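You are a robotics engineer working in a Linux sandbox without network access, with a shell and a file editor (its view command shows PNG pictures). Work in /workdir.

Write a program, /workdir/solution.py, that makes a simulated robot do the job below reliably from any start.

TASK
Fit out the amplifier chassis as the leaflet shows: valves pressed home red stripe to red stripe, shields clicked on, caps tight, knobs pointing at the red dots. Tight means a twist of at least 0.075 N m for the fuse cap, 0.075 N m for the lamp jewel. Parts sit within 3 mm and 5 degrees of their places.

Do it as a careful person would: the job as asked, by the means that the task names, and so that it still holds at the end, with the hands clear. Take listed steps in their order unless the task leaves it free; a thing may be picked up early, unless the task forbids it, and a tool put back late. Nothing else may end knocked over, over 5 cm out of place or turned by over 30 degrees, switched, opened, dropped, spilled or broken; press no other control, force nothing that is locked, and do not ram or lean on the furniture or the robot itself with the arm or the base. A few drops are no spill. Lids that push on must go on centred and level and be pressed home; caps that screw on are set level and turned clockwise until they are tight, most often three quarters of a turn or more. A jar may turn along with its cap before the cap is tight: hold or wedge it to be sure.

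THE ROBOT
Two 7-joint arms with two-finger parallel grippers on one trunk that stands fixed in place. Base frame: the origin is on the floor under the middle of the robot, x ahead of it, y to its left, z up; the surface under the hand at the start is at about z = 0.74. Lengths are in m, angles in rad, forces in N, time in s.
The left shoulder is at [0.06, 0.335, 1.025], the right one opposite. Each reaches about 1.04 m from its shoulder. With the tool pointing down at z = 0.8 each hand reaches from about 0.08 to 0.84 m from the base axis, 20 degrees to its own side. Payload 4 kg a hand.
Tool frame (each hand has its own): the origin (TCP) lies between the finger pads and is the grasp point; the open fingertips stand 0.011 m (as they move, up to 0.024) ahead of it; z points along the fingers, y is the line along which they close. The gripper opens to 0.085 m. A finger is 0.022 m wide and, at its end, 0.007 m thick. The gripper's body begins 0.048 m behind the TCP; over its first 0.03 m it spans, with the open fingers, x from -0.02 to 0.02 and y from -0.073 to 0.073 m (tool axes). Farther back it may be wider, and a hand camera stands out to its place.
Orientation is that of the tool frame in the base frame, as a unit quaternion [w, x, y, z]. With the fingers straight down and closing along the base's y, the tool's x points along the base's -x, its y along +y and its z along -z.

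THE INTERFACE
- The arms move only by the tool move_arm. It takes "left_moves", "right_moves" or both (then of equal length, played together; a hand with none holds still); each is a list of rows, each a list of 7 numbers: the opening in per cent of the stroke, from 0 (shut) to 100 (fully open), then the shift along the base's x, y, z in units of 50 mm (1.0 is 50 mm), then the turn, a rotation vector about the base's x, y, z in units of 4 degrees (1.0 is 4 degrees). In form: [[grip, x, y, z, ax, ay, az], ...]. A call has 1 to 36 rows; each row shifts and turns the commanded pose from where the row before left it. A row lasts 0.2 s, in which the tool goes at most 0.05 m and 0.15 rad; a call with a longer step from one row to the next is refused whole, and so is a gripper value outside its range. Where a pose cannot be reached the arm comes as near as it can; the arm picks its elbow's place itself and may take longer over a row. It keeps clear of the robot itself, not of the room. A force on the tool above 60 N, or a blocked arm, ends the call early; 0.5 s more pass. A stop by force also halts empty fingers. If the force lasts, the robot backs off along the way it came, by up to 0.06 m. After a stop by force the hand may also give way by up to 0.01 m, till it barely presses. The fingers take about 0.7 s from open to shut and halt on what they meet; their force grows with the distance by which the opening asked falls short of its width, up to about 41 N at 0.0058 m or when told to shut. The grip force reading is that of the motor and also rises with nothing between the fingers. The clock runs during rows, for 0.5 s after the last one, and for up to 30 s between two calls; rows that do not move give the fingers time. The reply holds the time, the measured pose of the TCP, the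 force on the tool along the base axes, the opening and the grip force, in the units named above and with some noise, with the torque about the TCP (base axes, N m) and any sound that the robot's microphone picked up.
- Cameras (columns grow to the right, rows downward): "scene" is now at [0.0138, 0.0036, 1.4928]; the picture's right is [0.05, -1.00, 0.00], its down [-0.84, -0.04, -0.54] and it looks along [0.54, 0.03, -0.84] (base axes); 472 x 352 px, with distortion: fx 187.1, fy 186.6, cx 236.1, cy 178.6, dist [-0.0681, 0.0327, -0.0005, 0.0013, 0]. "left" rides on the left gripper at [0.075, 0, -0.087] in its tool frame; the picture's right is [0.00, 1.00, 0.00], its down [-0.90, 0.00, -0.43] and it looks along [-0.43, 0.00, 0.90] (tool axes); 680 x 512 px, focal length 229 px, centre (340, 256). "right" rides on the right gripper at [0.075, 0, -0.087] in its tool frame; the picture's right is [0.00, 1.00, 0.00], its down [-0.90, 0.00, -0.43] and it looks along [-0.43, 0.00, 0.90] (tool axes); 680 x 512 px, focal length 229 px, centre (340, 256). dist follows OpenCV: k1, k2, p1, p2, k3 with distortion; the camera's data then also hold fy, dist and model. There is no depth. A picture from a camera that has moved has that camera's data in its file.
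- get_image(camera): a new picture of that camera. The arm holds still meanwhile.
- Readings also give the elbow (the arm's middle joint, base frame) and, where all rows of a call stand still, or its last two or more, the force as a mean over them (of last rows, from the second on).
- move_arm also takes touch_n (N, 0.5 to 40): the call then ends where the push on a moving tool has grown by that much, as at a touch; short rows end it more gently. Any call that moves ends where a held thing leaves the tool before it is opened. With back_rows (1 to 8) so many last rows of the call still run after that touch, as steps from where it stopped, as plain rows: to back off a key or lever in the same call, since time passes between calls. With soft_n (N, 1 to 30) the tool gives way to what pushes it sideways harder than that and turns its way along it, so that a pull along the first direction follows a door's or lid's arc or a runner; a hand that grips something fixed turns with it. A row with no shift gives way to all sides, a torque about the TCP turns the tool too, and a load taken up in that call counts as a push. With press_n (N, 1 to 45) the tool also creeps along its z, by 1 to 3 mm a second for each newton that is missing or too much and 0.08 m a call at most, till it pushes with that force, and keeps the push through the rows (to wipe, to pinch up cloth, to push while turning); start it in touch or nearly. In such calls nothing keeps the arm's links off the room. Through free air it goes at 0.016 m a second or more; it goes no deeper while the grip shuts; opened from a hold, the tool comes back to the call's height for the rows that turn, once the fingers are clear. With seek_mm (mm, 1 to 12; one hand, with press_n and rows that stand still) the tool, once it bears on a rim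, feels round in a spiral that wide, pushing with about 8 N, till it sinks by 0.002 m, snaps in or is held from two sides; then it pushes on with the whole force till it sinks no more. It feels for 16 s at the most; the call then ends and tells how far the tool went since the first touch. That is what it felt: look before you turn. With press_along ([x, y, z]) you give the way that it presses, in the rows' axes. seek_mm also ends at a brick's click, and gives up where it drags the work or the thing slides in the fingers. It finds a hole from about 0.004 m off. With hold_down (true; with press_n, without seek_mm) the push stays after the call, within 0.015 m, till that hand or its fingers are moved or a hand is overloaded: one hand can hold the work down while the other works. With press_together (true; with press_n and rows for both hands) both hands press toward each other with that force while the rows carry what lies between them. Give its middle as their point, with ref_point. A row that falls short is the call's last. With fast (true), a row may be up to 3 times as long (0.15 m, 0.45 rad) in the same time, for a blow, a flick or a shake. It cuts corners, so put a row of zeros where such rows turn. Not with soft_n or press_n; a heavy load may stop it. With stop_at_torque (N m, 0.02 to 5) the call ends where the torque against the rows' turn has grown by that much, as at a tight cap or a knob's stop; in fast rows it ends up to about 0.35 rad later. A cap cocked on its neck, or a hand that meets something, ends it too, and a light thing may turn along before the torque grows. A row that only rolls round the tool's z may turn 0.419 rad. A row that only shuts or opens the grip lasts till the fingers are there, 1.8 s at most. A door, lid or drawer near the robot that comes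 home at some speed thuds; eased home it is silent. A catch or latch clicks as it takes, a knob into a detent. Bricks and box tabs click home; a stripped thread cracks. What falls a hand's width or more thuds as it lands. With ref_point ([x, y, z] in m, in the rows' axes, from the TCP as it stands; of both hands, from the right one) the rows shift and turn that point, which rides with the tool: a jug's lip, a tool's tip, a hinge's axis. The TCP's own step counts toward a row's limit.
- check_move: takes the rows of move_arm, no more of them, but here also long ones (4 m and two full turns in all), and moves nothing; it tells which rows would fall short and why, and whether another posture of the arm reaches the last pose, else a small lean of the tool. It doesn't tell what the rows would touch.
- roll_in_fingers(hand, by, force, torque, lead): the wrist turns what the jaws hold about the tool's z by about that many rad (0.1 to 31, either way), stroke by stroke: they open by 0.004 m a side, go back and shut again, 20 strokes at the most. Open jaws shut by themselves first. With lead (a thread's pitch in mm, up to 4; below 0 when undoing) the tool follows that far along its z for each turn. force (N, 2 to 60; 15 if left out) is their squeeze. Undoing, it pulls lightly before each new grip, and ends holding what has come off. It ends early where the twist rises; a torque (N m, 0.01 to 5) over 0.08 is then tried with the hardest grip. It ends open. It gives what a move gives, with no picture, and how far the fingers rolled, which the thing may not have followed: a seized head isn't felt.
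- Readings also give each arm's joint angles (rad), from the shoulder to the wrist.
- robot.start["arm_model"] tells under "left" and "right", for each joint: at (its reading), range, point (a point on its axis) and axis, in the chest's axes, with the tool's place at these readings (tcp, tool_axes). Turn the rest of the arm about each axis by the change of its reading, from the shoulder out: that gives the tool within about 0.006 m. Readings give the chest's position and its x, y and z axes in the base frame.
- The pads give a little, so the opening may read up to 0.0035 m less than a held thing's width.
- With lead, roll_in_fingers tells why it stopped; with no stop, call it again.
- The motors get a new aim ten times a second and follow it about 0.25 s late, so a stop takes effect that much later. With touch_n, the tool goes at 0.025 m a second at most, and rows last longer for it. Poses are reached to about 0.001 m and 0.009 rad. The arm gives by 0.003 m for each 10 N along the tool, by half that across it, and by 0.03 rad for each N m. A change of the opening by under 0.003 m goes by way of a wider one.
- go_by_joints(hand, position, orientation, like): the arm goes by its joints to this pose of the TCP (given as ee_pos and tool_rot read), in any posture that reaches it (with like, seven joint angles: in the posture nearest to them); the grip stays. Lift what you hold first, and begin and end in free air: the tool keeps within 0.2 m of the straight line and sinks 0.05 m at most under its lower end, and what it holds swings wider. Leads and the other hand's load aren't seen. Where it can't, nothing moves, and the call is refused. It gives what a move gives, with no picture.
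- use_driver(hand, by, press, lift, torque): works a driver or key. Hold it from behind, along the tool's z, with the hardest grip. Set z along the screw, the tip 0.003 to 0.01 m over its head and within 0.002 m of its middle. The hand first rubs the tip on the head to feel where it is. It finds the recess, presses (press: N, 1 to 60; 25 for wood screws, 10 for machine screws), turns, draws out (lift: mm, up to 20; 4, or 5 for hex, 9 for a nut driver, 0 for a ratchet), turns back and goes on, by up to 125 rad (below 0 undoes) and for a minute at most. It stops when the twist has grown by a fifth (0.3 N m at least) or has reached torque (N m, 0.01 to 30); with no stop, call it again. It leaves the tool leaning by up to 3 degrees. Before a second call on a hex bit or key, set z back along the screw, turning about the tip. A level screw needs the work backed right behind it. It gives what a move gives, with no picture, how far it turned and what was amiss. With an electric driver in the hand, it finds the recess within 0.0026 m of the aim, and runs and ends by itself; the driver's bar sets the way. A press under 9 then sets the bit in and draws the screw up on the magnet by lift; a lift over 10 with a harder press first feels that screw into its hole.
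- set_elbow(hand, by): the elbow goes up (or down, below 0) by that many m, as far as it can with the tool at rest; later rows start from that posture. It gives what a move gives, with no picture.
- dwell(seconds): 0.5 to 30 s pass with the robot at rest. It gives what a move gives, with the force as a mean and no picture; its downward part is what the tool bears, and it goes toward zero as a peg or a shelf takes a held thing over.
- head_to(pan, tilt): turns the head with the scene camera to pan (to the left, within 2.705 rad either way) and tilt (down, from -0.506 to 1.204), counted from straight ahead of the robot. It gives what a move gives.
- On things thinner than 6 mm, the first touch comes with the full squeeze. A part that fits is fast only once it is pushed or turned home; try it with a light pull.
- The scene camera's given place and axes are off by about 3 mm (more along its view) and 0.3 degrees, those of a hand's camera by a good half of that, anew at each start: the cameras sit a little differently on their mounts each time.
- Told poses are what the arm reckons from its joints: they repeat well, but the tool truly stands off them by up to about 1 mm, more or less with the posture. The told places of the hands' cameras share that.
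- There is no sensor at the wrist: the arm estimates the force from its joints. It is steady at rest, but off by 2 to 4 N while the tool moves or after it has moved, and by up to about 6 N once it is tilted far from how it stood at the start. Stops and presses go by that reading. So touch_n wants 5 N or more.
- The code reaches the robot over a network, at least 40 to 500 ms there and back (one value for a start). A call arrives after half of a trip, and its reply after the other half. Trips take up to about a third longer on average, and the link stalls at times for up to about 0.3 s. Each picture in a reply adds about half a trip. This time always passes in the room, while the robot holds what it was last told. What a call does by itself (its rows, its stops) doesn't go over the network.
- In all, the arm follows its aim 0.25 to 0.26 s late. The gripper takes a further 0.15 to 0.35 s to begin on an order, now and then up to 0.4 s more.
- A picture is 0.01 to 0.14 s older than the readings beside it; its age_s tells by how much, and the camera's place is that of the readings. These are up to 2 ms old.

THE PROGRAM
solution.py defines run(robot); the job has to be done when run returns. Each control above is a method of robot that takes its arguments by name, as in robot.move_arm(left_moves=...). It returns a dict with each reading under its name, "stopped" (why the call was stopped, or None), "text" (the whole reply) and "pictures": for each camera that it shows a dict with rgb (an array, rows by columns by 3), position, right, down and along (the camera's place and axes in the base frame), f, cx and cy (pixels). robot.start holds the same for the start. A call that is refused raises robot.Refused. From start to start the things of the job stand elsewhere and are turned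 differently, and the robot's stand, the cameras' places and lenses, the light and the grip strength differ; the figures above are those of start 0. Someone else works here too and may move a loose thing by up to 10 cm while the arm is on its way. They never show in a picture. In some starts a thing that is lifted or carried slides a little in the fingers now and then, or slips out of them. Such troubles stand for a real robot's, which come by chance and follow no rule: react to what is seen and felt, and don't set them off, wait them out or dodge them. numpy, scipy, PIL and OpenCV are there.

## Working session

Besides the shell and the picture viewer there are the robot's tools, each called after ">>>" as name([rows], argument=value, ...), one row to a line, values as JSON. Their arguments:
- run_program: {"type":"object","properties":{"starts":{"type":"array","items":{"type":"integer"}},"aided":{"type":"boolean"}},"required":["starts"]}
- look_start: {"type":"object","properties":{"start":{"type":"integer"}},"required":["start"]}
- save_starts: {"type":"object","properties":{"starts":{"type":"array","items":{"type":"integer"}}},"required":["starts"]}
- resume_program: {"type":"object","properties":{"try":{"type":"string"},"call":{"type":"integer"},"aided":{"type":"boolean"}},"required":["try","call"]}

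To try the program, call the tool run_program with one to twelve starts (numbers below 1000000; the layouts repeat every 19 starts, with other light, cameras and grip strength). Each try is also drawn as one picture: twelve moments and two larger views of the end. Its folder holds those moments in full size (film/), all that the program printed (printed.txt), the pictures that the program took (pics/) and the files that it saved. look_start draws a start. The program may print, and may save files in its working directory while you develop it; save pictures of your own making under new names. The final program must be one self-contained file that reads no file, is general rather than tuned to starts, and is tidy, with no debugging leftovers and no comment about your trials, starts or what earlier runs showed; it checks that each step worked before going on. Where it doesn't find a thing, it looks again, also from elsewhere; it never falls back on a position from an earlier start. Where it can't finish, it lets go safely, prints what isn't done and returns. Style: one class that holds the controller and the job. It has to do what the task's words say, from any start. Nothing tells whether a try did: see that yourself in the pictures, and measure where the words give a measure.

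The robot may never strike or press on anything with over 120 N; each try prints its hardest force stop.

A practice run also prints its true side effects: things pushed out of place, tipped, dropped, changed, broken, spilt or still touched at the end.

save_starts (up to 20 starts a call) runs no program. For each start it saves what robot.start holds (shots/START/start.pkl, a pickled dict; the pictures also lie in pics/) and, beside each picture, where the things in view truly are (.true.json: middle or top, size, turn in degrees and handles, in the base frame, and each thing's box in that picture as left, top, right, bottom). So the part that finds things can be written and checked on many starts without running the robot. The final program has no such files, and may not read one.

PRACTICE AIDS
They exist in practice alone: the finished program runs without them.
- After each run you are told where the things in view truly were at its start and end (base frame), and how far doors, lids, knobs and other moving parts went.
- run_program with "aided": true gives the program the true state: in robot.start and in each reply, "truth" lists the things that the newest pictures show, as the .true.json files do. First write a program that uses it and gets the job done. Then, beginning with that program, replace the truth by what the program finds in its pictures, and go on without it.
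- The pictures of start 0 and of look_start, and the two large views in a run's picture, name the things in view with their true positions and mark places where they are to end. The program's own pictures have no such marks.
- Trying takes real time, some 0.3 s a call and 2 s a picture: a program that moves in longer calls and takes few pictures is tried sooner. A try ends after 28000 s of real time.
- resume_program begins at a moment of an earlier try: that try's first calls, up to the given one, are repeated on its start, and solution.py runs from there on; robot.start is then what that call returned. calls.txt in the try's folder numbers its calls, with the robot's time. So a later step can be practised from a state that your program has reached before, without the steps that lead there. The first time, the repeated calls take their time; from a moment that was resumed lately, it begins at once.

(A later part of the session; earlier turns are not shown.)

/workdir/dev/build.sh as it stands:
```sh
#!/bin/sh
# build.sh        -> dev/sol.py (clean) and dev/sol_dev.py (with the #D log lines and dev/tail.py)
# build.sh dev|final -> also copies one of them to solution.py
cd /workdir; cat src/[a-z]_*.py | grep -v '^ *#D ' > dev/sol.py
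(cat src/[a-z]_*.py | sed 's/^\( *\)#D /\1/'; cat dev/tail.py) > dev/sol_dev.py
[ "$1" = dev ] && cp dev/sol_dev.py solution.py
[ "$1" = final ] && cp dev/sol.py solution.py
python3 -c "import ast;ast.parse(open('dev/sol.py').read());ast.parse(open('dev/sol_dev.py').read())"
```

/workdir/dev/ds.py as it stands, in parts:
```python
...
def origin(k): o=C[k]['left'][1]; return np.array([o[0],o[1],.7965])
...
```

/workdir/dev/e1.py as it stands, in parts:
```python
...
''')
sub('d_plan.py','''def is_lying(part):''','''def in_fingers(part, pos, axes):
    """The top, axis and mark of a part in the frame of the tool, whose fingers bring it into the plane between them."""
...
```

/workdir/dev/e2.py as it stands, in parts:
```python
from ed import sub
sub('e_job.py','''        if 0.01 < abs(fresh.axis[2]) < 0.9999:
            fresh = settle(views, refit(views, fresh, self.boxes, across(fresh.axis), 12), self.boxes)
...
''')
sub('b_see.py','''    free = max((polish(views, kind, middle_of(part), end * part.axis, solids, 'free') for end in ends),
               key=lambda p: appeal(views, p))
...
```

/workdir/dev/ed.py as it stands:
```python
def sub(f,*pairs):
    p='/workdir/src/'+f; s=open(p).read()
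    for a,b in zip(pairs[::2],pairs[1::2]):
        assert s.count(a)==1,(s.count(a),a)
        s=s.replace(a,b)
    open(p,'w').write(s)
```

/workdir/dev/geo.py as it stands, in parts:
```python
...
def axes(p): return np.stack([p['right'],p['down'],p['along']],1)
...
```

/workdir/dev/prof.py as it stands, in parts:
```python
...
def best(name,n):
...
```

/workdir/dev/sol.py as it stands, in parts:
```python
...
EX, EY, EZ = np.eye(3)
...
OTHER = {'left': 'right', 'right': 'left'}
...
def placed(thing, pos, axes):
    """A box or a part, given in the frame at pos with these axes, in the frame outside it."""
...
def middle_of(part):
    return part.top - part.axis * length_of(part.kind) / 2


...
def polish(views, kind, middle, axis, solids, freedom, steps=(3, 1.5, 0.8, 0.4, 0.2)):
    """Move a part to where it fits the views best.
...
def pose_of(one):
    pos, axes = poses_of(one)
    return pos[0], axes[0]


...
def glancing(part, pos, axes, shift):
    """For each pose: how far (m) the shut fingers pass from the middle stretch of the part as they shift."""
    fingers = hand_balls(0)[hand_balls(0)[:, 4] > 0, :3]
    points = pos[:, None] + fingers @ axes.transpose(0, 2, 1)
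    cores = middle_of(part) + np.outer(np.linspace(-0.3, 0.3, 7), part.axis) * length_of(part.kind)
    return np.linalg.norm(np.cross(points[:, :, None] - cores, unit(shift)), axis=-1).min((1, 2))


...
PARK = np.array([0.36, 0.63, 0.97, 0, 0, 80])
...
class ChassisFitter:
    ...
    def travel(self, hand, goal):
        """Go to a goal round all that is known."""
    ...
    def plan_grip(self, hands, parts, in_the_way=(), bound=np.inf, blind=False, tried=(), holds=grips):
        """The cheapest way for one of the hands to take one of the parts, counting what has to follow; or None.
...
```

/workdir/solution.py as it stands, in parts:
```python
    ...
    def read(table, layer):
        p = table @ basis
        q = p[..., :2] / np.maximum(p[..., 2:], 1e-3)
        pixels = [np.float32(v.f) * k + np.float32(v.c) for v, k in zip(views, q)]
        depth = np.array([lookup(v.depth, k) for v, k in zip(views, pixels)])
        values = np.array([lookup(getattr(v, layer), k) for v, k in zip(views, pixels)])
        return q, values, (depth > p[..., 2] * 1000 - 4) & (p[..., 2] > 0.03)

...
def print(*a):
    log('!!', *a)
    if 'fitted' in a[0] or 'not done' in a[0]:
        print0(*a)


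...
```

>>> run_program(starts=[686,687,691,692,694,695,697,700,710])

```text
start 686: the program ran to its end; ended at 1567 s after 884 calls; force stops 0; side effects: none; picture: runs/041_start686/film.png
truly, at the start (base frame, m): fuse middle [0.325, 0.266, 0.76], turned -90.0 degrees; pilot bulb middle [0.276, 0.204, 0.745], turned -92.0 degrees; fuse cap middle [0.284, -0.095, 0.749], turned -83.0 degrees; lamp jewel middle [0.291, -0.264, 0.751], turned -1.0 degrees; small valve middle [0.448, 0.179, 0.769], turned -2.0 degrees; small valve middle [0.401, 0.365, 0.769], turned -86.0 degrees; small valve middle [0.384, 0.214, 0.782], turned -70.0 degrees; valve shield middle [0.505, -0.184, 0.773], turned -91.0 degrees; valve shield middle [0.516, -0.301, 0.773], turned 90.0 degrees; valve shield middle [0.47, -0.239, 0.773], turned -89.0 degrees; power valve middle [0.64, 0.244, 0.781], turned 95.0 degrees; power valve middle [0.5, 0.214, 0.787], turned -145.0 degrees; rectifier valve middle [0.436, 0.316, 0.757], turned -92.0 degrees; amplifier knob middle [0.405, -0.225, 0.748], turned 114.0 degrees; amplifier knob middle [0.306, -0.212, 0.748], turned -143.0 degrees; amplifier knob middle [0.35, -0.223, 0.748], turned -8.0 degrees
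truly, at the end (base frame, m): fuse cap middle [0.357, -0.122, 0.823], turned 44.0 degrees; lamp jewel middle [0.357, -0.072, 0.818], turned -67.0 degrees; valve shield middle [0.415, 0.125, 0.83], turned 20.0 degrees; valve shield middle [0.415, 0.08, 0.83], turned -30.0 degrees; valve shield middle [0.415, 0.035, 0.83], turned -140.0 degrees; power valve middle [0.416, -0.018, 0.838], turned -88.0 degrees; power valve middle [0.415, -0.068, 0.838], turned -89.0 degrees; rectifier valve middle [0.415, -0.122, 0.845], turned -90.0 degrees; amplifier knob middle [0.357, 0.026, 0.807], turned -89.0 degrees; amplifier knob middle [0.357, 0.118, 0.807], turned -90.0 degrees; amplifier knob middle [0.357, 0.072, 0.807], turned -89.0 degrees; amplifier knob middle [0.357, -0.02, 0.807], turned -90.0 degrees; machine head middle [0.323, -0.628, 0.746], turned -82.0 degrees; pedalboard middle [0.491, 0.584, 0.779], turned -90.0 degrees; machine head middle [0.323, -0.699, 0.746], turned -100.0 degrees; tuning button middle [0.277, -0.567, 0.744], turned -75.0 degrees
all parts are fitted

start 687: the program ran to its end; ended at 1491 s after 921 calls; force stops 0; side effects: none; picture: runs/041_start687/film.png
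truly, at the start (base frame, m): fuse middle [0.339, 0.211, 0.76], turned -90.0 degrees; pilot bulb middle [0.327, 0.259, 0.745], turned -160.0 degrees; fuse cap middle [0.31, -0.181, 0.749], turned 154.0 degrees; lamp jewel middle [0.33, -0.026, 0.751], turned -141.0 degrees; small valve middle [0.456, 0.159, 0.782], turned -125.0 degrees; small valve middle [0.371, 0.246, 0.769], turned 110.0 degrees; small valve middle [0.398, 0.159, 0.782], turned -70.0 degrees; valve shield middle [0.513, -0.284, 0.773], turned -101.0 degrees; valve shield middle [0.572, -0.357, 0.773], turned -77.0 degrees; valve shield middle [0.559, -0.278, 0.773], turned -176.0 degrees; power valve middle [0.631, 0.235, 0.781], turned -94.0 degrees; power valve middle [0.514, 0.158, 0.787], turned -145.0 degrees; rectifier valve middle [0.425, 0.278, 0.758], turned 110.0 degrees; amplifier knob middle [0.418, -0.269, 0.748], turned -66.0 degrees; amplifier knob middle [0.467, -0.308, 0.748], turned 96.0 degrees; amplifier knob middle [0.368, -0.244, 0.748], turned -13.0 degrees
truly, at the end (base frame, m): fuse cap middle [0.407, -0.172, 0.823], turned -122.0 degrees; lamp jewel middle [0.407, -0.122, 0.818], turned -105.0 degrees; small valve middle [0.465, -0.015, 0.83], turned -90.0 degrees; valve shield middle [0.465, 0.03, 0.83], turned -20.0 degrees; valve shield middle [0.465, -0.015, 0.83], turned -7.0 degrees; valve shield middle [0.465, 0.075, 0.83], turned 84.0 degrees; power valve middle [0.465, -0.068, 0.838], turned -90.0 degrees; power valve middle [0.465, -0.118, 0.838], turned -90.0 degrees; rectifier valve middle [0.465, -0.172, 0.845], turned -90.0 degrees; amplifier knob middle [0.407, 0.022, 0.807], turned -91.0 degrees; amplifier knob middle [0.407, -0.07, 0.807],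 turned -91.0 degrees; amplifier knob middle [0.407, 0.068, 0.807], turned -89.0 degrees; amplifier knob middle [0.407, -0.024, 0.807], turned -90.0 degrees; tuning button middle [0.327, -0.617, 0.744], turned -75.0 degrees; machine head middle [0.373, -0.678, 0.746], turned -82.0 degrees; tuning button middle [0.326, -0.556, 0.744], turned -90.0 degrees
all parts are fitted

start 691: the program ran to its end; ended at 1514 s after 884 calls; force stops 0; side effects: none; picture: runs/041_start691/film.png
truly, at the start (base frame, m): fuse middle [0.34, 0.26, 0.76], turned -92.0 degrees; pilot bulb middle [0.539, 0.338, 0.745], turned 97.0 degrees; fuse cap middle [0.287, -0.153, 0.749], turned 112.0 degrees; lamp jewel middle [0.65, -0.3, 0.751], turned -8.0 degrees; small valve middle [0.455, 0.204, 0.782], turned -127.0 degrees; small valve middle [0.399, 0.258, 0.782], turned -32.0 degrees; small valve middle [0.397, 0.206, 0.782], turned -72.0 degrees; valve shield middle [0.554, -0.205, 0.773], turned -96.0 degrees; valve shield middle [0.525, -0.288, 0.773], turned 108.0 degrees; valve shield middle [0.508, -0.19, 0.773], turned -92.0 degrees; power valve middle [0.665, 0.295, 0.781], turned -53.0 degrees; power valve middle [0.513, 0.202, 0.787], turned -147.0 degrees; rectifier valve middle [0.48, 0.325, 0.757], turned 113.0 degrees; amplifier knob middle [0.325, -0.083, 0.748], turned -67.0 degrees; amplifier knob middle [0.476, -0.254, 0.748], turned -18.0 degrees; amplifier knob middle [0.383, -0.206, 0.748], turned -75.0 degrees
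truly, at the end (base frame, m): fuse cap middle [0.407, -0.122, 0.823], turned 72.0 degrees; lamp jewel middle [0.407, -0.072, 0.818], turned 177.0 degrees; small valve middle [0.465, 0.08, 0.83], turned -90.0 degrees; valve shield middle [0.465, 0.08, 0.83], turned 14.0 degrees; valve shield middle [0.465, 0.035, 0.83], turned -112.0 degrees; valve shield middle [0.465, 0.125, 0.83], turned 18.0 degrees; power valve middle [0.464, -0.068, 0.838], turned -89.0 degrees; power valve middle [0.465, -0.018, 0.838], turned -91.0 degrees; rectifier valve middle [0.465, -0.122, 0.845], turned -89.0 degrees; amplifier knob middle [0.407, 0.118, 0.807], turned -90.0 degrees; amplifier knob middle [0.407, -0.02, 0.807], turned -90.0 degrees; amplifier knob middle [0.407, 0.072, 0.807], turned -90.0 degrees; amplifier knob middle [0.407, 0.026, 0.807], turned -90.0 degrees; machine head middle [0.373, -0.628, 0.746], turned -82.0 degrees; tuning button middle [0.327, -0.568, 0.744], turned -75.0 degrees; machine head middle [0.373, -0.699, 0.746], turned -100.0 degrees
all parts are fitted

start 692: the program ran to its end; ended at 1610 s after 977 calls; force stops 0; side effects: none; picture: runs/041_start692/film.png
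truly, at the start (base frame, m): fuse middle [0.325, 0.216, 0.76], turned -90.0 degrees; pilot bulb middle [0.262, -0.056, 0.753], turned -112.0 degrees; fuse cap middle [0.269, -0.28, 0.749], turned -83.0 degrees; lamp jewel middle [0.236, -0.143, 0.751], turned 154.0 degrees; small valve middle [0.442, 0.164, 0.782], turned -125.0 degrees; small valve middle [0.31, 0.295, 0.751], turned -156.0 degrees; small valve middle [0.384, 0.164, 0.782], turned -70.0 degrees; valve shield middle [0.516, -0.259, 0.773], turned 171.0 degrees; valve shield middle [0.501, -0.319, 0.773], turned -57.0 degrees; valve shield middle [0.464, -0.263, 0.773], turned -95.0 degrees; power valve middle [0.625, 0.238, 0.781], turned 155.0 degrees; power valve middle [0.5, 0.164, 0.787], turned -145.0 degrees; rectifier valve middle [0.442, 0.216, 0.794], turned -65.0 degrees; amplifier knob middle [0.298, -0.161, 0.748], turned -78.0 degrees; amplifier knob middle [0.446, -0.329, 0.748], turned 49.0 degrees; amplifier knob middle [0.329, -0.251, 0.748], turned -90.0 degrees
truly, at the end (base frame, m): fuse cap middle [0.357, -0.172, 0.823], turned -13.0 degrees; lamp jewel middle [0.357, -0.122, 0.818], turned 49.0 degrees; valve shield middle [0.415, -0.015, 0.83], turned -9.0 degrees; valve shield middle [0.415, 0.03, 0.83], turned -57.0 degrees; valve shield middle [0.415, 0.075, 0.83], turned -176.0 degrees; power valve middle [0.415, -0.068, 0.838], turned -89.0 degrees; power valve middle [0.415, -0.118, 0.838], turned -90.0 degrees; rectifier valve middle [0.415, -0.172, 0.845], turned -90.0 degrees; amplifier knob middle [0.357, 0.068, 0.807], turned -90.0 degrees; amplifier knob middle [0.357, -0.07, 0.807], turned -90.0 degrees; amplifier knob middle [0.357, 0.022, 0.807],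 turned -90.0 degrees; amplifier knob middle [0.357, -0.024, 0.807], turned -89.0 degrees; machine head middle [0.323, -0.678, 0.746], turned -82.0 degrees; tuning button middle [0.277, -0.618, 0.744], turned -75.0 degrees; tuning button middle [0.276, -0.556, 0.744], turned -90.0 degrees; pedalboard middle [0.491, 0.534, 0.779], turned -90.0 degrees
all parts are fitted

start 694: the program ran to its end; ended at 1565 s after 932 calls; force stops 0; side effects: none; picture: runs/041_start694/film.png
truly, at the start (base frame, m): fuse middle [0.425, 0.266, 0.76], turned -90.0 degrees; pilot bulb middle [0.37, -0.126, 0.753], turned -5.0 degrees; fuse cap middle [0.405, -0.141, 0.749], turned 2.0 degrees; lamp jewel middle [0.344, 0.092, 0.751], turned 53.0 degrees; small valve middle [0.542, 0.214, 0.782], turned -125.0 degrees; small valve middle [0.45, 0.313, 0.769], turned 72.0 degrees; small valve middle [0.411, 0.136, 0.75], turned -4.0 degrees; valve shield middle [0.66, -0.237, 0.773], turned -91.0 degrees; valve shield middle [0.707, -0.26, 0.773], turned -81.0 degrees; valve shield middle [0.583, -0.222, 0.773], turned -103.0 degrees; power valve middle [0.606, 0.324, 0.781], turned 153.0 degrees; power valve middle [0.6, 0.214, 0.787], turned -145.0 degrees; rectifier valve middle [0.542, 0.266, 0.794], turned -65.0 degrees; amplifier knob middle [0.473, -0.23, 0.748], turned -121.0 degrees; amplifier knob middle [0.522, -0.306, 0.748], turned 138.0 degrees; amplifier knob middle [0.426, -0.25, 0.748], turned -118.0 degrees
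truly, at the end (base frame, m): fuse cap middle [0.457, -0.122, 0.823], turned 75.0 degrees; lamp jewel middle [0.457, -0.072, 0.818], turned -87.0 degrees; valve shield middle [0.515, 0.08, 0.83], turned -92.0 degrees; valve shield middle [0.515, 0.125, 0.83], turned 80.0 degrees; valve shield middle [0.515, 0.035, 0.83], turned 146.0 degrees; power valve middle [0.515, -0.068, 0.838], turned -91.0 degrees; power valve middle [0.515, -0.018, 0.838], turned -91.0 degrees; rectifier valve middle [0.515, -0.122, 0.845], turned -91.0 degrees; amplifier knob middle [0.457, -0.02, 0.807], turned -91.0 degrees; amplifier knob middle [0.457, 0.026, 0.807], turned -91.0 degrees; amplifier knob middle [0.457, 0.118, 0.807], turned -90.0 degrees; amplifier knob middle [0.457, 0.072, 0.807], turned -91.0 degrees; tuning button middle [0.377, -0.568, 0.744], turned -75.0 degrees; machine head middle [0.423, -0.628, 0.746], turned -82.0 degrees; machine head middle [0.423, -0.699, 0.746], turned -100.0 degrees; tuning button middle [0.376, -0.506, 0.744], turned -90.0 degrees
all parts are fitted

start 695: the program ran to its end; ended at 1496 s after 869 calls; force stops 0; side effects: none; picture: runs/041_start695/film.png
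truly, at the start (base frame, m): fuse middle [0.326, 0.238, 0.76], turned -94.0 degrees; pilot bulb middle [0.614, 0.24, 0.753], turned 65.0 degrees; fuse cap middle [0.285, -0.188, 0.749], turned -68.0 degrees; lamp jewel middle [0.317, -0.265, 0.751], turned -30.0 degrees; small valve middle [0.439, 0.178, 0.782], turned -129.0 degrees; small valve middle [0.41, 0.31, 0.757], turned -110.0 degrees; small valve middle [0.381, 0.182, 0.782], turned -74.0 degrees; valve shield middle [0.558, -0.251, 0.773], turned -91.0 degrees; valve shield middle [0.501, -0.33, 0.773], turned 94.0 degrees; valve shield middle [0.507, -0.278, 0.773], turned 4.0 degrees; power valve middle [0.662, 0.234, 0.781], turned 40.0 degrees; power valve middle [0.497, 0.173, 0.787], turned -149.0 degrees; rectifier valve middle [0.443, 0.229, 0.794], turned -69.0 degrees; amplifier knob middle [0.342, -0.195, 0.748], turned -22.0 degrees; amplifier knob middle [0.342, -0.335, 0.748], turned -105.0 degrees; amplifier knob middle [0.376, -0.262, 0.748], turned 20.0 degrees
truly, at the end (base frame, m): fuse cap middle [0.407, -0.172, 0.823], turned 157.0 degrees; lamp jewel middle [0.407, -0.122, 0.818], turned -62.0 degrees; small valve middle [0.465, -0.015, 0.83], turned -90.0 degrees; small valve middle [0.465, 0.03, 0.83], turned -90.0 degrees; valve shield middle [0.465, 0.075, 0.83], turned -81.0 degrees; valve shield middle [0.465, -0.015, 0.83], turned 104.0 degrees; valve shield middle [0.465, 0.03, 0.83], turned 104.0 degrees; power valve middle [0.465, -0.068, 0.838], turned -90.0 degrees; power valve middle [0.465, -0.118, 0.838], turned -91.0 degrees; rectifier valve middle [0.466, -0.172, 0.845], turned -89.0 degrees; amplifier knob middle [0.407, 0.022, 0.807], turned -91.0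 degrees; amplifier knob middle [0.407, -0.024, 0.807], turned -90.0 degrees; amplifier knob middle [0.407, 0.068, 0.807], turned -90.0 degrees; amplifier knob middle [0.407, -0.07, 0.807], turned -90.0 degrees; tuning button middle [0.327, -0.618, 0.744], turned -75.0 degrees; machine head middle [0.373, -0.678, 0.746], turned -82.0 degrees
all parts are fitted

start 697: the program ran to its end; ended at 1484 s after 877 calls; force stops 0; side effects: none; picture: runs/041_start697/film.png
truly, at the start (base frame, m): fuse middle [0.379, 0.263, 0.76], turned -89.0 degrees; pilot bulb middle [0.509, 0.311, 0.745], turned 101.0 degrees; fuse cap middle [0.395, -0.149, 0.749], turned -39.0 degrees; lamp jewel middle [0.373, -0.079, 0.751], turned 160.0 degrees; small valve middle [0.497, 0.214, 0.782], turned -124.0 degrees; small valve middle [0.504, 0.34, 0.75], turned -125.0 degrees; small valve middle [0.439, 0.212, 0.782], turned -69.0 degrees; valve shield middle [0.639, -0.246, 0.773], turned -86.0 degrees; valve shield middle [0.572, -0.259, 0.773], turned -43.0 degrees; valve shield middle [0.553, -0.195, 0.773], turned 88.0 degrees; power valve middle [0.685, 0.271, 0.781], turned 99.0 degrees; power valve middle [0.555, 0.215, 0.787], turned -144.0 degrees; rectifier valve middle [0.496, 0.266, 0.794], turned -64.0 degrees; amplifier knob middle [0.4, -0.204, 0.748], turned -99.0 degrees; amplifier knob middle [0.411, -0.253, 0.748], turned -139.0 degrees; amplifier knob middle [0.485, -0.22, 0.748], turned -46.0 degrees
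truly, at the end (base frame, m): fuse cap middle [0.457, -0.122, 0.823], turned 168.0 degrees; lamp jewel middle [0.457, -0.072, 0.818], turned -31.0 degrees; small valve middle [0.515, 0.035, 0.83], turned -91.0 degrees; valve shield middle [0.515, 0.125, 0.83], turned 154.0 degrees; valve shield middle [0.515, 0.08, 0.83], turned -2.0 degrees; valve shield middle [0.515, 0.035, 0.83], turned 78.0 degrees; power valve middle [0.515, -0.018, 0.838], turned -90.0 degrees; power valve middle [0.515, -0.068, 0.838], turned -91.0 degrees; rectifier valve middle [0.515, -0.122, 0.845], turned -90.0 degrees; amplifier knob middle [0.457, 0.026, 0.807], turned -90.0 degrees; amplifier knob middle [0.457, 0.118, 0.807], turned -90.0 degrees; amplifier knob middle [0.457, -0.02, 0.807], turned -91.0 degrees; amplifier knob middle [0.457, 0.072, 0.807], turned -90.0 degrees; tuning button middle [0.377, -0.567, 0.744], turned -75.0 degrees; machine head middle [0.423, -0.628, 0.746], turned -82.0 degrees; machine head middle [0.423, -0.699, 0.746], turned -100.0 degrees
all parts are fitted

start 700: the program ran to its end; ended at 1413 s after 864 calls; force stops 0; side effects: none; picture: runs/041_start700/film.png
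truly, at the start (base frame, m): fuse middle [0.394, 0.363, 0.76], turned -90.0 degrees; pilot bulb middle [0.323, 0.316, 0.753], turned 125.0 degrees; fuse cap middle [0.383, 0.049, 0.749], turned 53.0 degrees; lamp jewel middle [0.335, -0.247, 0.751], turned -91.0 degrees; small valve middle [0.511, 0.311, 0.782], turned -125.0 degrees; small valve middle [0.453, 0.363, 0.782], turned -30.0 degrees; small valve middle [0.453, 0.311, 0.782], turned -70.0 degrees; valve shield middle [0.62, -0.093, 0.773], turned -91.0 degrees; valve shield middle [0.606, -0.15, 0.773], turned 21.0 degrees; valve shield middle [0.54, -0.091, 0.773], turned -85.0 degrees; power valve middle [0.639, 0.354, 0.781], turned -125.0 degrees; power valve middle [0.569, 0.312, 0.787], turned -145.0 degrees; rectifier valve middle [0.49, 0.464, 0.757], turned -13.0 degrees; amplifier knob middle [0.557, -0.166, 0.748], turned 114.0 degrees; amplifier knob middle [0.384, -0.199, 0.748], turned -55.0 degrees; amplifier knob middle [0.348, -0.064, 0.748], turned -141.0 degrees
truly, at the end (base frame, m): fuse cap middle [0.457, -0.022, 0.823], turned 105.0 degrees; lamp jewel middle [0.457, 0.028, 0.818], turned 63.0 degrees; small valve middle [0.515, 0.179, 0.83], turned -90.0 degrees; valve shield middle [0.515, 0.18, 0.83], turned 49.0 degrees; valve shield middle [0.515, 0.135, 0.83], turned -78.0 degrees; valve shield middle [0.515, 0.225, 0.83], turned -37.0 degrees; power valve middle [0.516, 0.032, 0.838], turned -90.0 degrees; power valve middle [0.516, 0.082, 0.838], turned -90.0 degrees; rectifier valve middle [0.516, -0.022, 0.845], turned -90.0 degrees; amplifier knob middle [0.457, 0.08, 0.807], turned -90.0 degrees; amplifier knob middle [0.457, 0.126, 0.807], turned -90.0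 degrees; amplifier knob middle [0.457, 0.172, 0.807], turned -90.0 degrees; amplifier knob middle [0.457, 0.218, 0.807], turned -91.0 degrees; black power lead middle [0.365, 0.583, 0.743]; machine head middle [0.423, -0.599, 0.746], turned -100.0 degrees; blue patch lead middle [0.45, 0.589, 0.743]
all parts are fitted

start 710: the program ran to its end; ended at 1731 s after 890 calls; force stops 0; side effects: none; picture: runs/041_start710/film.png
truly, at the start (base frame, m): fuse middle [0.34, 0.26, 0.76], turned -92.0 degrees; pilot bulb middle [0.539, 0.338, 0.745], turned 97.0 degrees; fuse cap middle [0.287, -0.153, 0.749], turned 112.0 degrees; lamp jewel middle [0.65, -0.3, 0.751], turned -8.0 degrees; small valve middle [0.455, 0.204, 0.782], turned -127.0 degrees; small valve middle [0.399, 0.258, 0.782], turned -32.0 degrees; small valve middle [0.397, 0.206, 0.782], turned -72.0 degrees; valve shield middle [0.554, -0.205, 0.773], turned -96.0 degrees; valve shield middle [0.525, -0.288, 0.773], turned 108.0 degrees; valve shield middle [0.508, -0.19, 0.773], turned -92.0 degrees; power valve middle [0.665, 0.295, 0.781], turned -53.0 degrees; power valve middle [0.513, 0.202, 0.787], turned -147.0 degrees; rectifier valve middle [0.479, 0.325, 0.757], turned 113.0 degrees; amplifier knob middle [0.325, -0.083, 0.748], turned -67.0 degrees; amplifier knob middle [0.476, -0.254, 0.748], turned -18.0 degrees; amplifier knob middle [0.383, -0.206, 0.748], turned -75.0 degrees
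truly, at the end (base frame, m): fuse cap middle [0.407, -0.122, 0.823], turned 79.0 degrees; lamp jewel middle [0.407, -0.072, 0.818], turned -47.0 degrees; valve shield middle [0.465, 0.08, 0.83], turned 95.0 degrees; valve shield middle [0.465, 0.035, 0.83], turned -32.0 degrees; valve shield middle [0.465, 0.125, 0.83], turned 178.0 degrees; power valve middle [0.464, -0.068, 0.838], turned -90.0 degrees; power valve middle [0.465, -0.018, 0.838], turned -90.0 degrees; rectifier valve middle [0.465, -0.122, 0.845], turned -88.0 degrees; amplifier knob middle [0.407, 0.118, 0.807], turned -89.0 degrees; amplifier knob middle [0.407, -0.02, 0.807], turned -90.0 degrees; amplifier knob middle [0.407, 0.072, 0.807], turned -90.0 degrees; amplifier knob middle [0.407, 0.026, 0.807], turned -91.0 degrees; machine head middle [0.373, -0.628, 0.746], turned -82.0 degrees; tuning button middle [0.327, -0.567, 0.744], turned -75.0 degrees; machine head middle [0.373, -0.699, 0.746], turned -100.0 degrees; tuning button middle [0.326, -0.506, 0.744], turned -90.0 degrees
all parts are fitted
```

```bash
cd /workdir; grep -E '!!|SLIP|noway|short |REFUSED|missed|Trace|FAULT|fallen|unclear' runs/041_*/log.txt | grep -vE 'fitted|  check' | cut -c10-150; grep -E ' lean ' runs/041_*/log.txt | awk '$3>3.1' | cut -c10-100; rm -rf src_039; cp -r src src_041; sh dev/build.sh final; wc solution.py; grep -nE '#D|log\(|keep\(|open\(|pickle|import |^class |truth|print\(' solution.py; grep -nE '^\s*#|[^"]  # ' solution.py | cut -c1-170; python3 -m pyflakes solution.py 2>&1 | head; awk 'length>130' solution.py | wc -l
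```

```text
start691/log.txt:356#220 !! bulb: the bulb did not go in
start692/log.txt:494#287 !! fuse cap: the fuse cap seems to have been moved
start692/log.txt:508#300 !! fuse cap: the fuse cap is not there
start700/log.txt:566#322   lean 3.59 [3.4 1.1]
start700/log.txt:581#331   lean 3.73 [3.6 0.8]
  2230  14806 115867 solution.py
2:import re
3:from functools import lru_cache
4:from itertools import product
5:from types import SimpleNamespace as Record
7:import cv2
8:import numpy as np
9:from scipy.ndimage import maximum_filter
10:from scipy.optimize import least_squares
11:from scipy.spatial.transform import Rotation
192:    light = np.log(blur(view.rgb.astype(np.float32), 0.6) + 8)
1127:        worth = np.log(np.linalg.det(known + gain)).mean(1) - haste * travel_times(hand, at, stances)
1318:class ChassisFitter:
2181:                print(f'{kind}: {trouble}')
2216:                    print(f'{hand} hand: {trouble}')
2222:            print(f'stopped: {trouble}')
2226:        print('not done: ' + ', '.join(left) if left else 'all parts are fitted')
23:# ---------------------------------------------------------------- geometry
91:# ---------------------------------------------------------------- the hand
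120:# ---------------------------------------------------------------- pictures
227:# ---------------------------------------------------------------- the parts
284:# Ranges of brightness, red/green, green/blue and local contrast.
327:# The score of a clear sighting.
330:# Points (height over the foot, radius, slope of the surface in degrees) of the red stripe or the knob's pointer.
340:# How far above the bench (mm) the foot of a part is when it stands in its hole of the rack.
342:# What draws the eye to each kind: material, size (mm) and depths under the top (mm) at which it may show.
355:# What tells a part's foot from its top where the outline does not: pins or a bore.
717:# ---------------------------------------------------------------- the workplace
719:# Places on the chassis, in mm from the middle of its top under the row of sockets.
886:# ---------------------------------------------------------------- reach and clearance
1143:# ---------------------------------------------------------------- grips
1145:# In mm under the top: where the fingertips go in a grip from the top (best, least), and the stretch that can be gripped.
1151:# The cost of standing a part on the bench for a new grip: the more, the likelier it topples.
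1289:# ---------------------------------------------------------------- the job
1291:# The leaflet's steps: kind, places, height of the seated top and length of the way in (mm), pressing force (N).
1336:    # ------------------------------------------------------------ moving
1496:    # ------------------------------------------------------------ looking
1702:    # ------------------------------------------------------------ choosing
1830:    # ------------------------------------------------------------ handling
2154:    # ------------------------------------------------------------ the steps
python3.13: No module named pyflakes
5
```

```bash
cd /workdir; python3 - <<'EOF'
import ast,re,builtins
src=open('solution.py').read(); t=ast.parse(src)
defs=[n.name for n in ast.walk(t) if isinstance(n,ast.FunctionDef)]
glob=[x.id for n in t.body if isinstance(n,ast.Assign) for tt in n.targets for x in ast.walk(tt) if isinstance(x,ast.Name)]
for d in defs+glob:
    if len(re.findall(r'\b'+d+r'\b',src))<2: print('unused',d)
for n in ast.walk(t):
    if isinstance(n,ast.FunctionDef):
        st={x.id for x in ast.walk(n) if isinstance(x,ast.Name) and isinstance(x.ctx,ast.Store)}|{a.arg for a in n.args.args}
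        ld={x.id for x in ast.walk(n) if isinstance(x,ast.Name) and isinstance(x.ctx,ast.Load)}
        u=st-ld-{'_','self'}
        if u: print('unused local',n.name,u)
alln={x.id for x in ast.walk(t) if isinstance(x,ast.Name) and isinstance(x.ctx,ast.Store)}|set(defs)|{a.arg for n in ast.walk(t) if isinstance(n,ast.arguments) for a in n.args+n.kwonlyargs+[x for x in (n.vararg,n.kwarg) if x]}|set(dir(builtins))
print('undefined',{x.id for x in ast.walk(t) if isinstance(x,ast.Name)}-alln)
EOF
awk 'length>130{print FNR": "length}' solution.py; grep -niE '\b(start [0-9]|trial|earlier run|layout|tuned|debug|todo|hack|practice)\b' solution.py; sed -n 1478,1515p solution.py; sed -n 2218,2230p solution.py
```

```text
unused __init__
undefined {'Record', 'least_squares', 'maximum_filter', 'trouble', 'np', 'cv2', 'Rotation', 'ChassisFitter', 'product', 're', 'lru_cache'}
607: 134
1168: 134
1479: 134
1816: 132
1991: 133
            except Mishap:
                self.travel(hand, np.array([min(self.aim[hand][0], self.origin[0]), self.aim[hand][1], PARK[2], *self.aim[hand][3:]]))
        if self.is_wound(hand, 0.7) or not self.is_at(hand, goal, 0.02, 10):
            x, y, z, w = Rotation.from_matrix(pose_of(goal)[1]).as_quat()
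            self.take_in(hand, self.robot.go_by_joints(hand=hand, position=list(goal[:3]), orientation=[w, x, y, z],
                                                       like=PARK_JOINTS), False)

    def straighten(self, hand):
        """Park an arm whose shoulder has wandered far, or less far if the arm has just found no way."""
        wound, self.baulked[hand] = self.is_wound(hand, 0.7 if self.baulked[hand] else 1.45), False
        if wound:
            self.park(hand)

    def make_room(self, hand):
        """Park the other hand, unless it holds a part out to this one."""
        if not self.held[OTHER[hand]]:
            self.park(OTHER[hand])

    # ------------------------------------------------------------ looking

    def picture(self, camera):
        return self.robot.get_image(camera=camera)['pictures'][camera]

    def snap(self, hand):
        view = make_view(self.picture(hand), self.mount[hand])
        view.pos = view.pos - self.offset[hand]
        hidden = hand_mask(view, *self.pose(hand), self.width(hand))
        develop(view, self.boxes + self.other_hand(hand), hidden, self.bench_colour[hand])
        self.bench_colour[hand] = view.bench_colour
        return view

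    def tour(self, hand, stances, take, enough=None):
        """Take a picture at each of the stances that can be reached, till there are enough."""
        pictures = []
        for goal in stances:
            if len(pictures) == enough:
                break
            try:
    def run(self):
        try:
            self.do_job()
        except Exception as trouble:
            print(f'stopped: {trouble}')
        if self.boxes:
            self.stand_clear()
        left = [kind for kind, *_ in STEPS if self.open_sites(kind) or not self.sites]
        print('not done: ' + ', '.join(left) if left else 'all parts are fitted')


def run(robot):
    ChassisFitter(robot).run()
```

```bash
cd /workdir; grep -nE '"""' solution.py | sed 's/ *"""//; s/"""//' | cut -c1-150 | head -150
```

```text
1:Fit out the valve amplifier chassis in the order that its leaflet shows.
34:The shortest rotation that takes direction a to direction b.
51:Two unit vectors square to the axis and to each other.
61:A box given by two corners (mm) in the frame at origin with these axes.
71:A box or a part, given in the frame at pos with these axes, in the frame outside it.
94:How far the fingertips stand ahead of the TCP at this opening.
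99:The gripper, its camera and the wrist as boxes in the tool frame.
123:A picture with its camera; mount is the camera's correction (shift, turn) in its own axes.
144:The image's values at these pixels (rows x columns x 2); zero outside it.
153:Note for each pixel how far (mm) it can see among these boxes; returns where it looks at the bench.
189:Add the maps that the part finder reads; colours are taken relative to the bench's.
213:Brightness, red against green, green against blue (log ratios to the bench's) and local contrast.
219:How well the colours fit a material, from 0 to 1.
230:Probe points of a turned part, in mm from its foot, for its outline and for its materials.
234:
362:How well the outline, and how well the materials, of a part in these poses fit the views.
429:Centres and radius of a row of balls that fills the part.
437:The fit to the views; where solids are given, less a penalty for being sunk into them or afloat.
452:Move a part to where it fits the views best.
455:
478:The pose of a valve that is home in the socket of this site, where it can only rock about its foot.
487:The score by which poses of one part are compared; where its foot is in sight, that counts too.
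494:Fit the part as leaning freely, and as standing or lying on what is under it, which is likelier.
497:
525:The best of many fits, begun with the part tilted by up to so many degrees about each hinge and slid along itself.
537:The nearest views that show the point.
544:For each cell (z, x, y) of a grid and each material: the share of the views that show it there.
563:For each (material, size): the free places between low and high where the views agree on such a blob.
585:The poses of these kinds that the views support between low and high, outside of what is barred.
619:The parts that no more trusted one overlaps.
637:How strongly a line's points show, and how well they can be seen, if it lay in these directions (columns).
648:The rough direction from the part's axis to its stripe or pointer; None where none shows.
665:How far (mm) a view shows each point of a line to lie aside from this direction, and how clearly.
675:By how many degrees one view shows the mark to lie off this direction, and the weight (1/degrees^2) of that.
690:The mark's direction from these (view, part as it shows there), and how far off (degrees) that may be.
698:The direction from the part's axis to its stripe or pointer (None if none shows), and how far off that may be.
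707:The direction of a seated octal valve's stripe, made finer by where it meets the stripe on the socket.
730:What stands round the chassis; leaflet gives the left and right edges (mm) of the one behind it.
754:The room over the whole bench up to this height (mm).
759:The rack as a box, by its dark grey top with the bench around it; None where the views show none.
779:Whether at least two views show bare bench at each of these points.
789:How far (mm) the leaflet behind the chassis reaches to this side, by where the bare bench begins.
800:The score, origin and yaw of the row of white sockets that fits a wide view best.
814:How well the pattern fits the picture at best, and how many cells off the picture's middle that is.
825:The score and place of an empty socket or a red dot near the point.
853:The landmarks that the view shows well, as (place on the chassis, place seen).
865:The camera's mount and the chassis' origin and yaw that agree with all pictures; None if they show too little.
897:A pose as six numbers: place, lean from the vertical (a level rotation vector) and yaw, both in degrees.
919:Stances from a (left out) to b, no farther apart than this.
925:The arm with its elbow up: forearm points, the wrist's roll, and how near (m) it is to a limit of reach.
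947:Balls (x, y, z, radius, whether part of a finger) that fill the boxes.
968:The distance of the points from a box or a part.
987:For each pose the least gap, up to PLENTY, that hand and forearm leave. Fingers may come low over a surface.
1003:The cost of leaving no more than this gap.
1008:The cost of coming this near to a limit of reach.
1013:The goal with its yaw wound either way round, first the way that doesn't run the wrist into its stop.
1025:The corners of ways that go straight, over the top, or by the lane at x = lane; the shortest first.
1037:The corners of a way that keeps clear of things, with side steps at its ends if need be; or None.
1040:
1084:The stances in an order that always goes on to the nearest.
1092:Stances, clear of things, from which the hand's camera sees the targets from near and from different sides.
1095:
1161:Ways to hold a part: slant of the fingers to its axis, their span, its top and axis in the tool frame, and a cost.
1185:Ways to hold a part by its two ends, which serve only to get it out of a corner.
1197:The poses of the tool, rolled round the axis, that put a held part's top and axis here.
1207:The top, axis and mark of a part in the frame of the tool, whose fingers bring it midway between them.
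1219:The tool's poses for this grip and their extra cost. A part that can roll may be taken a little off centre.
1227:The corners of the fingers' ends at each pose.
1234:Level shifts that take a part past things to where it has more room, and not beyond x = front; the best first.
1253:For each pose: how far (m) the shut fingers pass from the middle stretch of the part as they shift.
1261:Tops and axes with which a held part may be put down at a spot.
1264:
1274:What can be done with a part that is held like this, and what each way costs in itself.
1319:Controls both arms and does the job. A Mishap ends the current action; the job goes on from what is then known.
1346:How far (m, degrees) the tool stands from the goal.
1360:Note a reply. After a free move the arm's aim is where it was sent; else it is where the tool stands.
1369:Move through the stances. Only a touch or a press that was asked for may end that early.
1384:Notice when a held part is gone, draw back from where it fell, and note that place for a search.
1397:Go straight to a goal near by.
1402:Go straight to a goal near by, and make up for what the arm falls short.
1417:Press down. A stretched arm gives outward under a heavy load, so a hard push leans toward the shoulder.
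1438:The room that things may take up which have not been seen yet, or have been moved since.
1447:Go to a goal round all that is known.
1468:Whether the shoulder's joints have wandered from their usual posture.
1473:Take the hand out of the way, and bring its arm back to the usual posture.
1486:Park an arm whose shoulder has wandered far, or less far if the arm has just found no way.
1492:Park the other hand, unless it holds a part out to this one.
1510:Take a picture at each of the stances that can be reached, till there are enough.
1537:Pictures of a rectangle of the bench, taken from above all that may stand on it.
1553:Points in the chassis' own frame.
1557:Whether a loose part lies on the chassis.
1561:Bring what is known of a rectangle of the bench up to date.
1591:Note a part of the present step that stands in its place without having been fitted.
1601:Where no loose part is to be sought: in a fitted one, or in the pictures of parts on the leaflet.
1628:Find the camera's mount, and where this arm takes the chassis to be. The first hand fixes the frame.
1657:Look over this hand's half of the bench for the leaflet's edge, the rack and the parts.
1678:Look round the place where a part was last known to be.
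1686:The part as seen from near by, and those views.
1708:What it costs to have the hand at each of these poses, and to come there and go again opened this wide.
1726:For each row of points: the share of them that is low over a spot not seen to be bare bench.
1731:Two places on the bench in front of the chassis, within both hands' reach, with room round them.
1739:For each open site and each direction that the mark may have in the hand: cost and pose of the tool there.
1752:The ways to go on with a part in this grip. Marks lists the directions that its mark may have, if known.
1777:The cheapest way for one of the hands to take one of the parts, counting what has to follow; or None.
1780:
1804:The hand, first stance and last stance of shut fingers that push a part toward more room; or None.
1833:Push a part that is hemmed in to where the fingers can get round it.
1845:Pick up the nearest part that hems this one in, to set it aside.
1859:Take a part as planned, after a last look from just in front of it.
1921:Whether to push the part before gripping it. Where one means keeps failing, the others get their turn.
1938:Take the held part one step nearer to its place.
1974:Costs and stances at which the hand holds its part out over bare bench, tilted toward the other hand.
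1987:Where the giver should hold its part for the other hand to take it, and how that hand will.
1999:See with the other hand's camera how the held part has slid or pivoted; returns the part and those views.
2024:Note how the held part has turned in the fingers, if the view shows that well enough.
2033:The tool's stance, turned about as these axes are, at which the held part sits in its place.
2041:Bring the held part over its place, high enough to allow for a slide in the fingers, and fit it.
2059:Lower the held part into its place and press it; returns whether it snapped in or, if silent, went in.
2075:Pressing can push a valve aslant in its socket: take it back over the middle of its seat.
2080:Turn a cap between the fingers along its thread, and count how far it has been turned.
2087:Turn the cap till the twist shows it tight. One that binds at once is cocked, not tight.
2095:Tighten the part if it screws on, let go of it and see how it sits.
2104:Measure the part at a site, and note whether it sits as it should.
2127:Take hold of a part that sits badly, and set it right in its place or lift it out for a new try.
2160:Fill every site of this kind; returns whether that was achieved.
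2195:Stand or lay the held part on a free spot of the bench.
2207:Put down whatever is still held and take both hands away from the work.
```

```bash
cd /workdir; for n in 607 1168 1479 1816 1991; do sed -n "$((n-1)),$((n+1))p" solution.py; echo ---; done
```

```text
        for _, near, guess in sorted(guesses, key=lambda g: -g[0])[:2 * count]:
            fit = polish(near, kind, middle_of(guess), guess.axis, solids, 'free' if abs(guess.axis[2]) < 0.99 else 'shift', (3, 1.5))
            fits.append((fit, near))
---
        ways.append(Record(kind=kind, slant=0, span=span, top=EZ * (tip - depth * MM), axis=-EZ, cost=cost, free=0))
    for slant, flip, depth, deep in product((20, 45, 65, 90, 115, 135), (1, -1), np.linspace(first + 3, last, 7), (1.6, 3.2, 5.5, 9)):
        sin, cos = np.sin(np.radians(slant)), np.cos(np.radians(slant))
---
            except Mishap:
                self.travel(hand, np.array([min(self.aim[hand][0], self.origin[0]), self.aim[hand][1], PARK[2], *self.aim[hand][3:]]))
        if self.is_wound(hand, 0.7) or not self.is_at(hand, goal, 0.02, 10):
---
            pos[:, 2] += level - fingertips(pos, axes, 0)[..., 2].min(1)
            poor = (glancing(part, pos, axes, shift) / 0.0025) ** 2 + 50 * abs(aside @ np.cross(EZ, way)) + abs(axes[:, :, 0] @ way)
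            poor += 3 * self.clutter_at(fingertips(pos, axes, 0)) + self.chance.uniform(0, 0.5, len(poor))
---
            hand = [placed(b, *pose_of(goal)) for b in hand_boxes(open_width(held))]
            plan = self.plan_grip([OTHER[giver]], [placed(held, *pose_of(goal))], hand, (best[0] if best else 14) - cost, blind=True)
            if plan:
---
```

```bash
cd /workdir/dev; cat > /tmp/e3.py <<'EOF'
from ed import sub
sub('b_see.py',
"""            fit = polish(near, kind, middle_of(guess), guess.axis, solids, 'free' if abs(guess.axis[2]) < 0.99 else 'shift', (3, 1.5))
""",
"""            freedom = 'free' if abs(guess.axis[2]) < 0.99 else 'shift'
            fit = polish(near, kind, middle_of(guess), guess.axis, solids, freedom, (3, 1.5))
""")
sub('d_plan.py',
"""np.linspace(first + 3, last, 7), (1.6, 3.2, 5.5, 9)):
""",
"""np.linspace(first + 3, last, 7),
                                            (1.6, 3.2, 5.5, 9)):
""")
sub('e_job.py',
"""                self.travel(hand, np.array([min(self.aim[hand][0], self.origin[0]), self.aim[hand][1], PARK[2], *self.aim[hand][3:]]))
""",
"""                aim = self.aim[hand]
                self.travel(hand, np.array([min(aim[0], self.origin[0]), aim[1], PARK[2], *aim[3:]]))
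""",
"""            poor = (glancing(part, pos, axes, shift) / 0.0025) ** 2 + 50 * abs(aside @ np.cross(EZ, way)) + abs(axes[:, :, 0] @ way)
""",
"""            poor = (glancing(part, pos, axes, shift) / 0.0025) ** 2
            poor += 50 * abs(aside @ np.cross(EZ, way)) + abs(axes[:, :, 0] @ way)
""",
"""            plan = self.plan_grip([OTHER[giver]], [placed(held, *pose_of(goal))], hand, (best[0] if best else 14) - cost, blind=True)
""",
"""            bound = (best[0] if best else 14) - cost
            plan = self.plan_grip([OTHER[giver]], [placed(held, *pose_of(goal))], hand, bound, blind=True)
""")
EOF
PYTHONPATH=. python3 /tmp/e3.py; cd ..; sh dev/build.sh final; sed -n '/def plan_push/,/def push_out/p' solution.py; cd dev; export OMP_NUM_THREADS=1 OPENBLAS_NUM_THREADS=1; timeout 550 python3 t7.py dry "[3,7,10,13]" 2>&1 | tail -22 | cut -c1-200; cd ..; cmp solution.py dev/sol.py && echo same; cp solution.py /tmp/final_a.py; rm -rf src_041; cp -r src src_042; df -h /workdir | tail -1
```

```text
    def plan_push(self, part):
        """The hand, first stance and last stance of shut fingers that push a part toward more room; or None."""
        things, middle = self.scenery(part), middle_of(part)
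        level = lowest(part.kind, part.top, part.axis) + 0.002
        for shift in shifts_to_room(part, things, self.origin[0] - 0.18):
            way = unit(shift)
            turns = [(0, 0, 0, *lean, bearing(way) + yaw) for lean in PUSH_LEANS for yaw in range(0, 360, 90)]
            spots = [(along * length_of(part.kind) * part.axis + aside * np.cross(EZ, way), back + radius_of(part.kind))
                     for along, aside, back in product((-0.33, 0, 0.33), (-0.006, 0, 0.006), (0.012, 0.018))]
            axes = np.tile(poses_of(turns)[1], (len(spots), 1, 1))
            aside, back = (np.repeat(column, len(turns), 0) for column in zip(*spots))
            pos = middle + aside - np.outer(back, way) - reach_of_tips(0) * axes[:, :, 2]
            pos[:, 2] += level - fingertips(pos, axes, 0)[..., 2].min(1)
            poor = (glancing(part, pos, axes, shift) / 0.0025) ** 2
            poor += 50 * abs(aside @ np.cross(EZ, way)) + abs(axes[:, :, 0] @ way)
            poor += 3 * self.clutter_at(fingertips(pos, axes, 0)) + self.chance.uniform(0, 0.5, len(poor))
            costs = {}
            for hand in SIDE:
                cost = self.pose_costs(hand, 0, pos, axes, things + [part], poor, 9)
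                for share in (0.4, 0.8, 1.2):
                    cost = self.pose_costs(hand, 0, pos + share * shift, axes, things, cost, most=60)
                costs[hand] = cost
            hand = min(SIDE, key=lambda h: costs[h].min())
            k = costs[hand].argmin()
            if costs[hand][k] < 14:
                return hand, stance(pos[k], axes[k]), stance(pos[k] + 1.2 * shift, axes[k])
        return None

    # ------------------------------------------------------------ handling

    def push_out(self, hand, first, last):
3 cpu 25 sim 824 bulb: r90 lay 9.5 (1s)[lay] l90 pass 5.2 (0s)[pass [-45.  -0.] 0 insert 2.3] | rectifier: r90 pass 3.8 (1s)[pass [45. -0.] 0 insert 1.5]
7 cpu 32 sim 768 bulb: PUSH PUSH l90 pass 5.3 (0s)[pass [-45.  11.] 0 insert 2.4] | rectifier: l90 pass 3.9 (0s)[pass [-45.  11.] 0 insert 0.9]
10 cpu 17 sim 759 small valve: PUSH r90 pass 4.4 (1s)[pass [45.  0.] 0 insert 1.1]
13 cpu 24 sim 788 bulb: PUSH PUSH l90 pass 5.3 (0s)[pass [-45.  -0.] 0 insert 2.3] | small valve: l115 pass 4.7 (1s)[pass [-70.  -0.] 0 insert 1.3]
same
/dev/vda        252G   60G   22G  74% /
```

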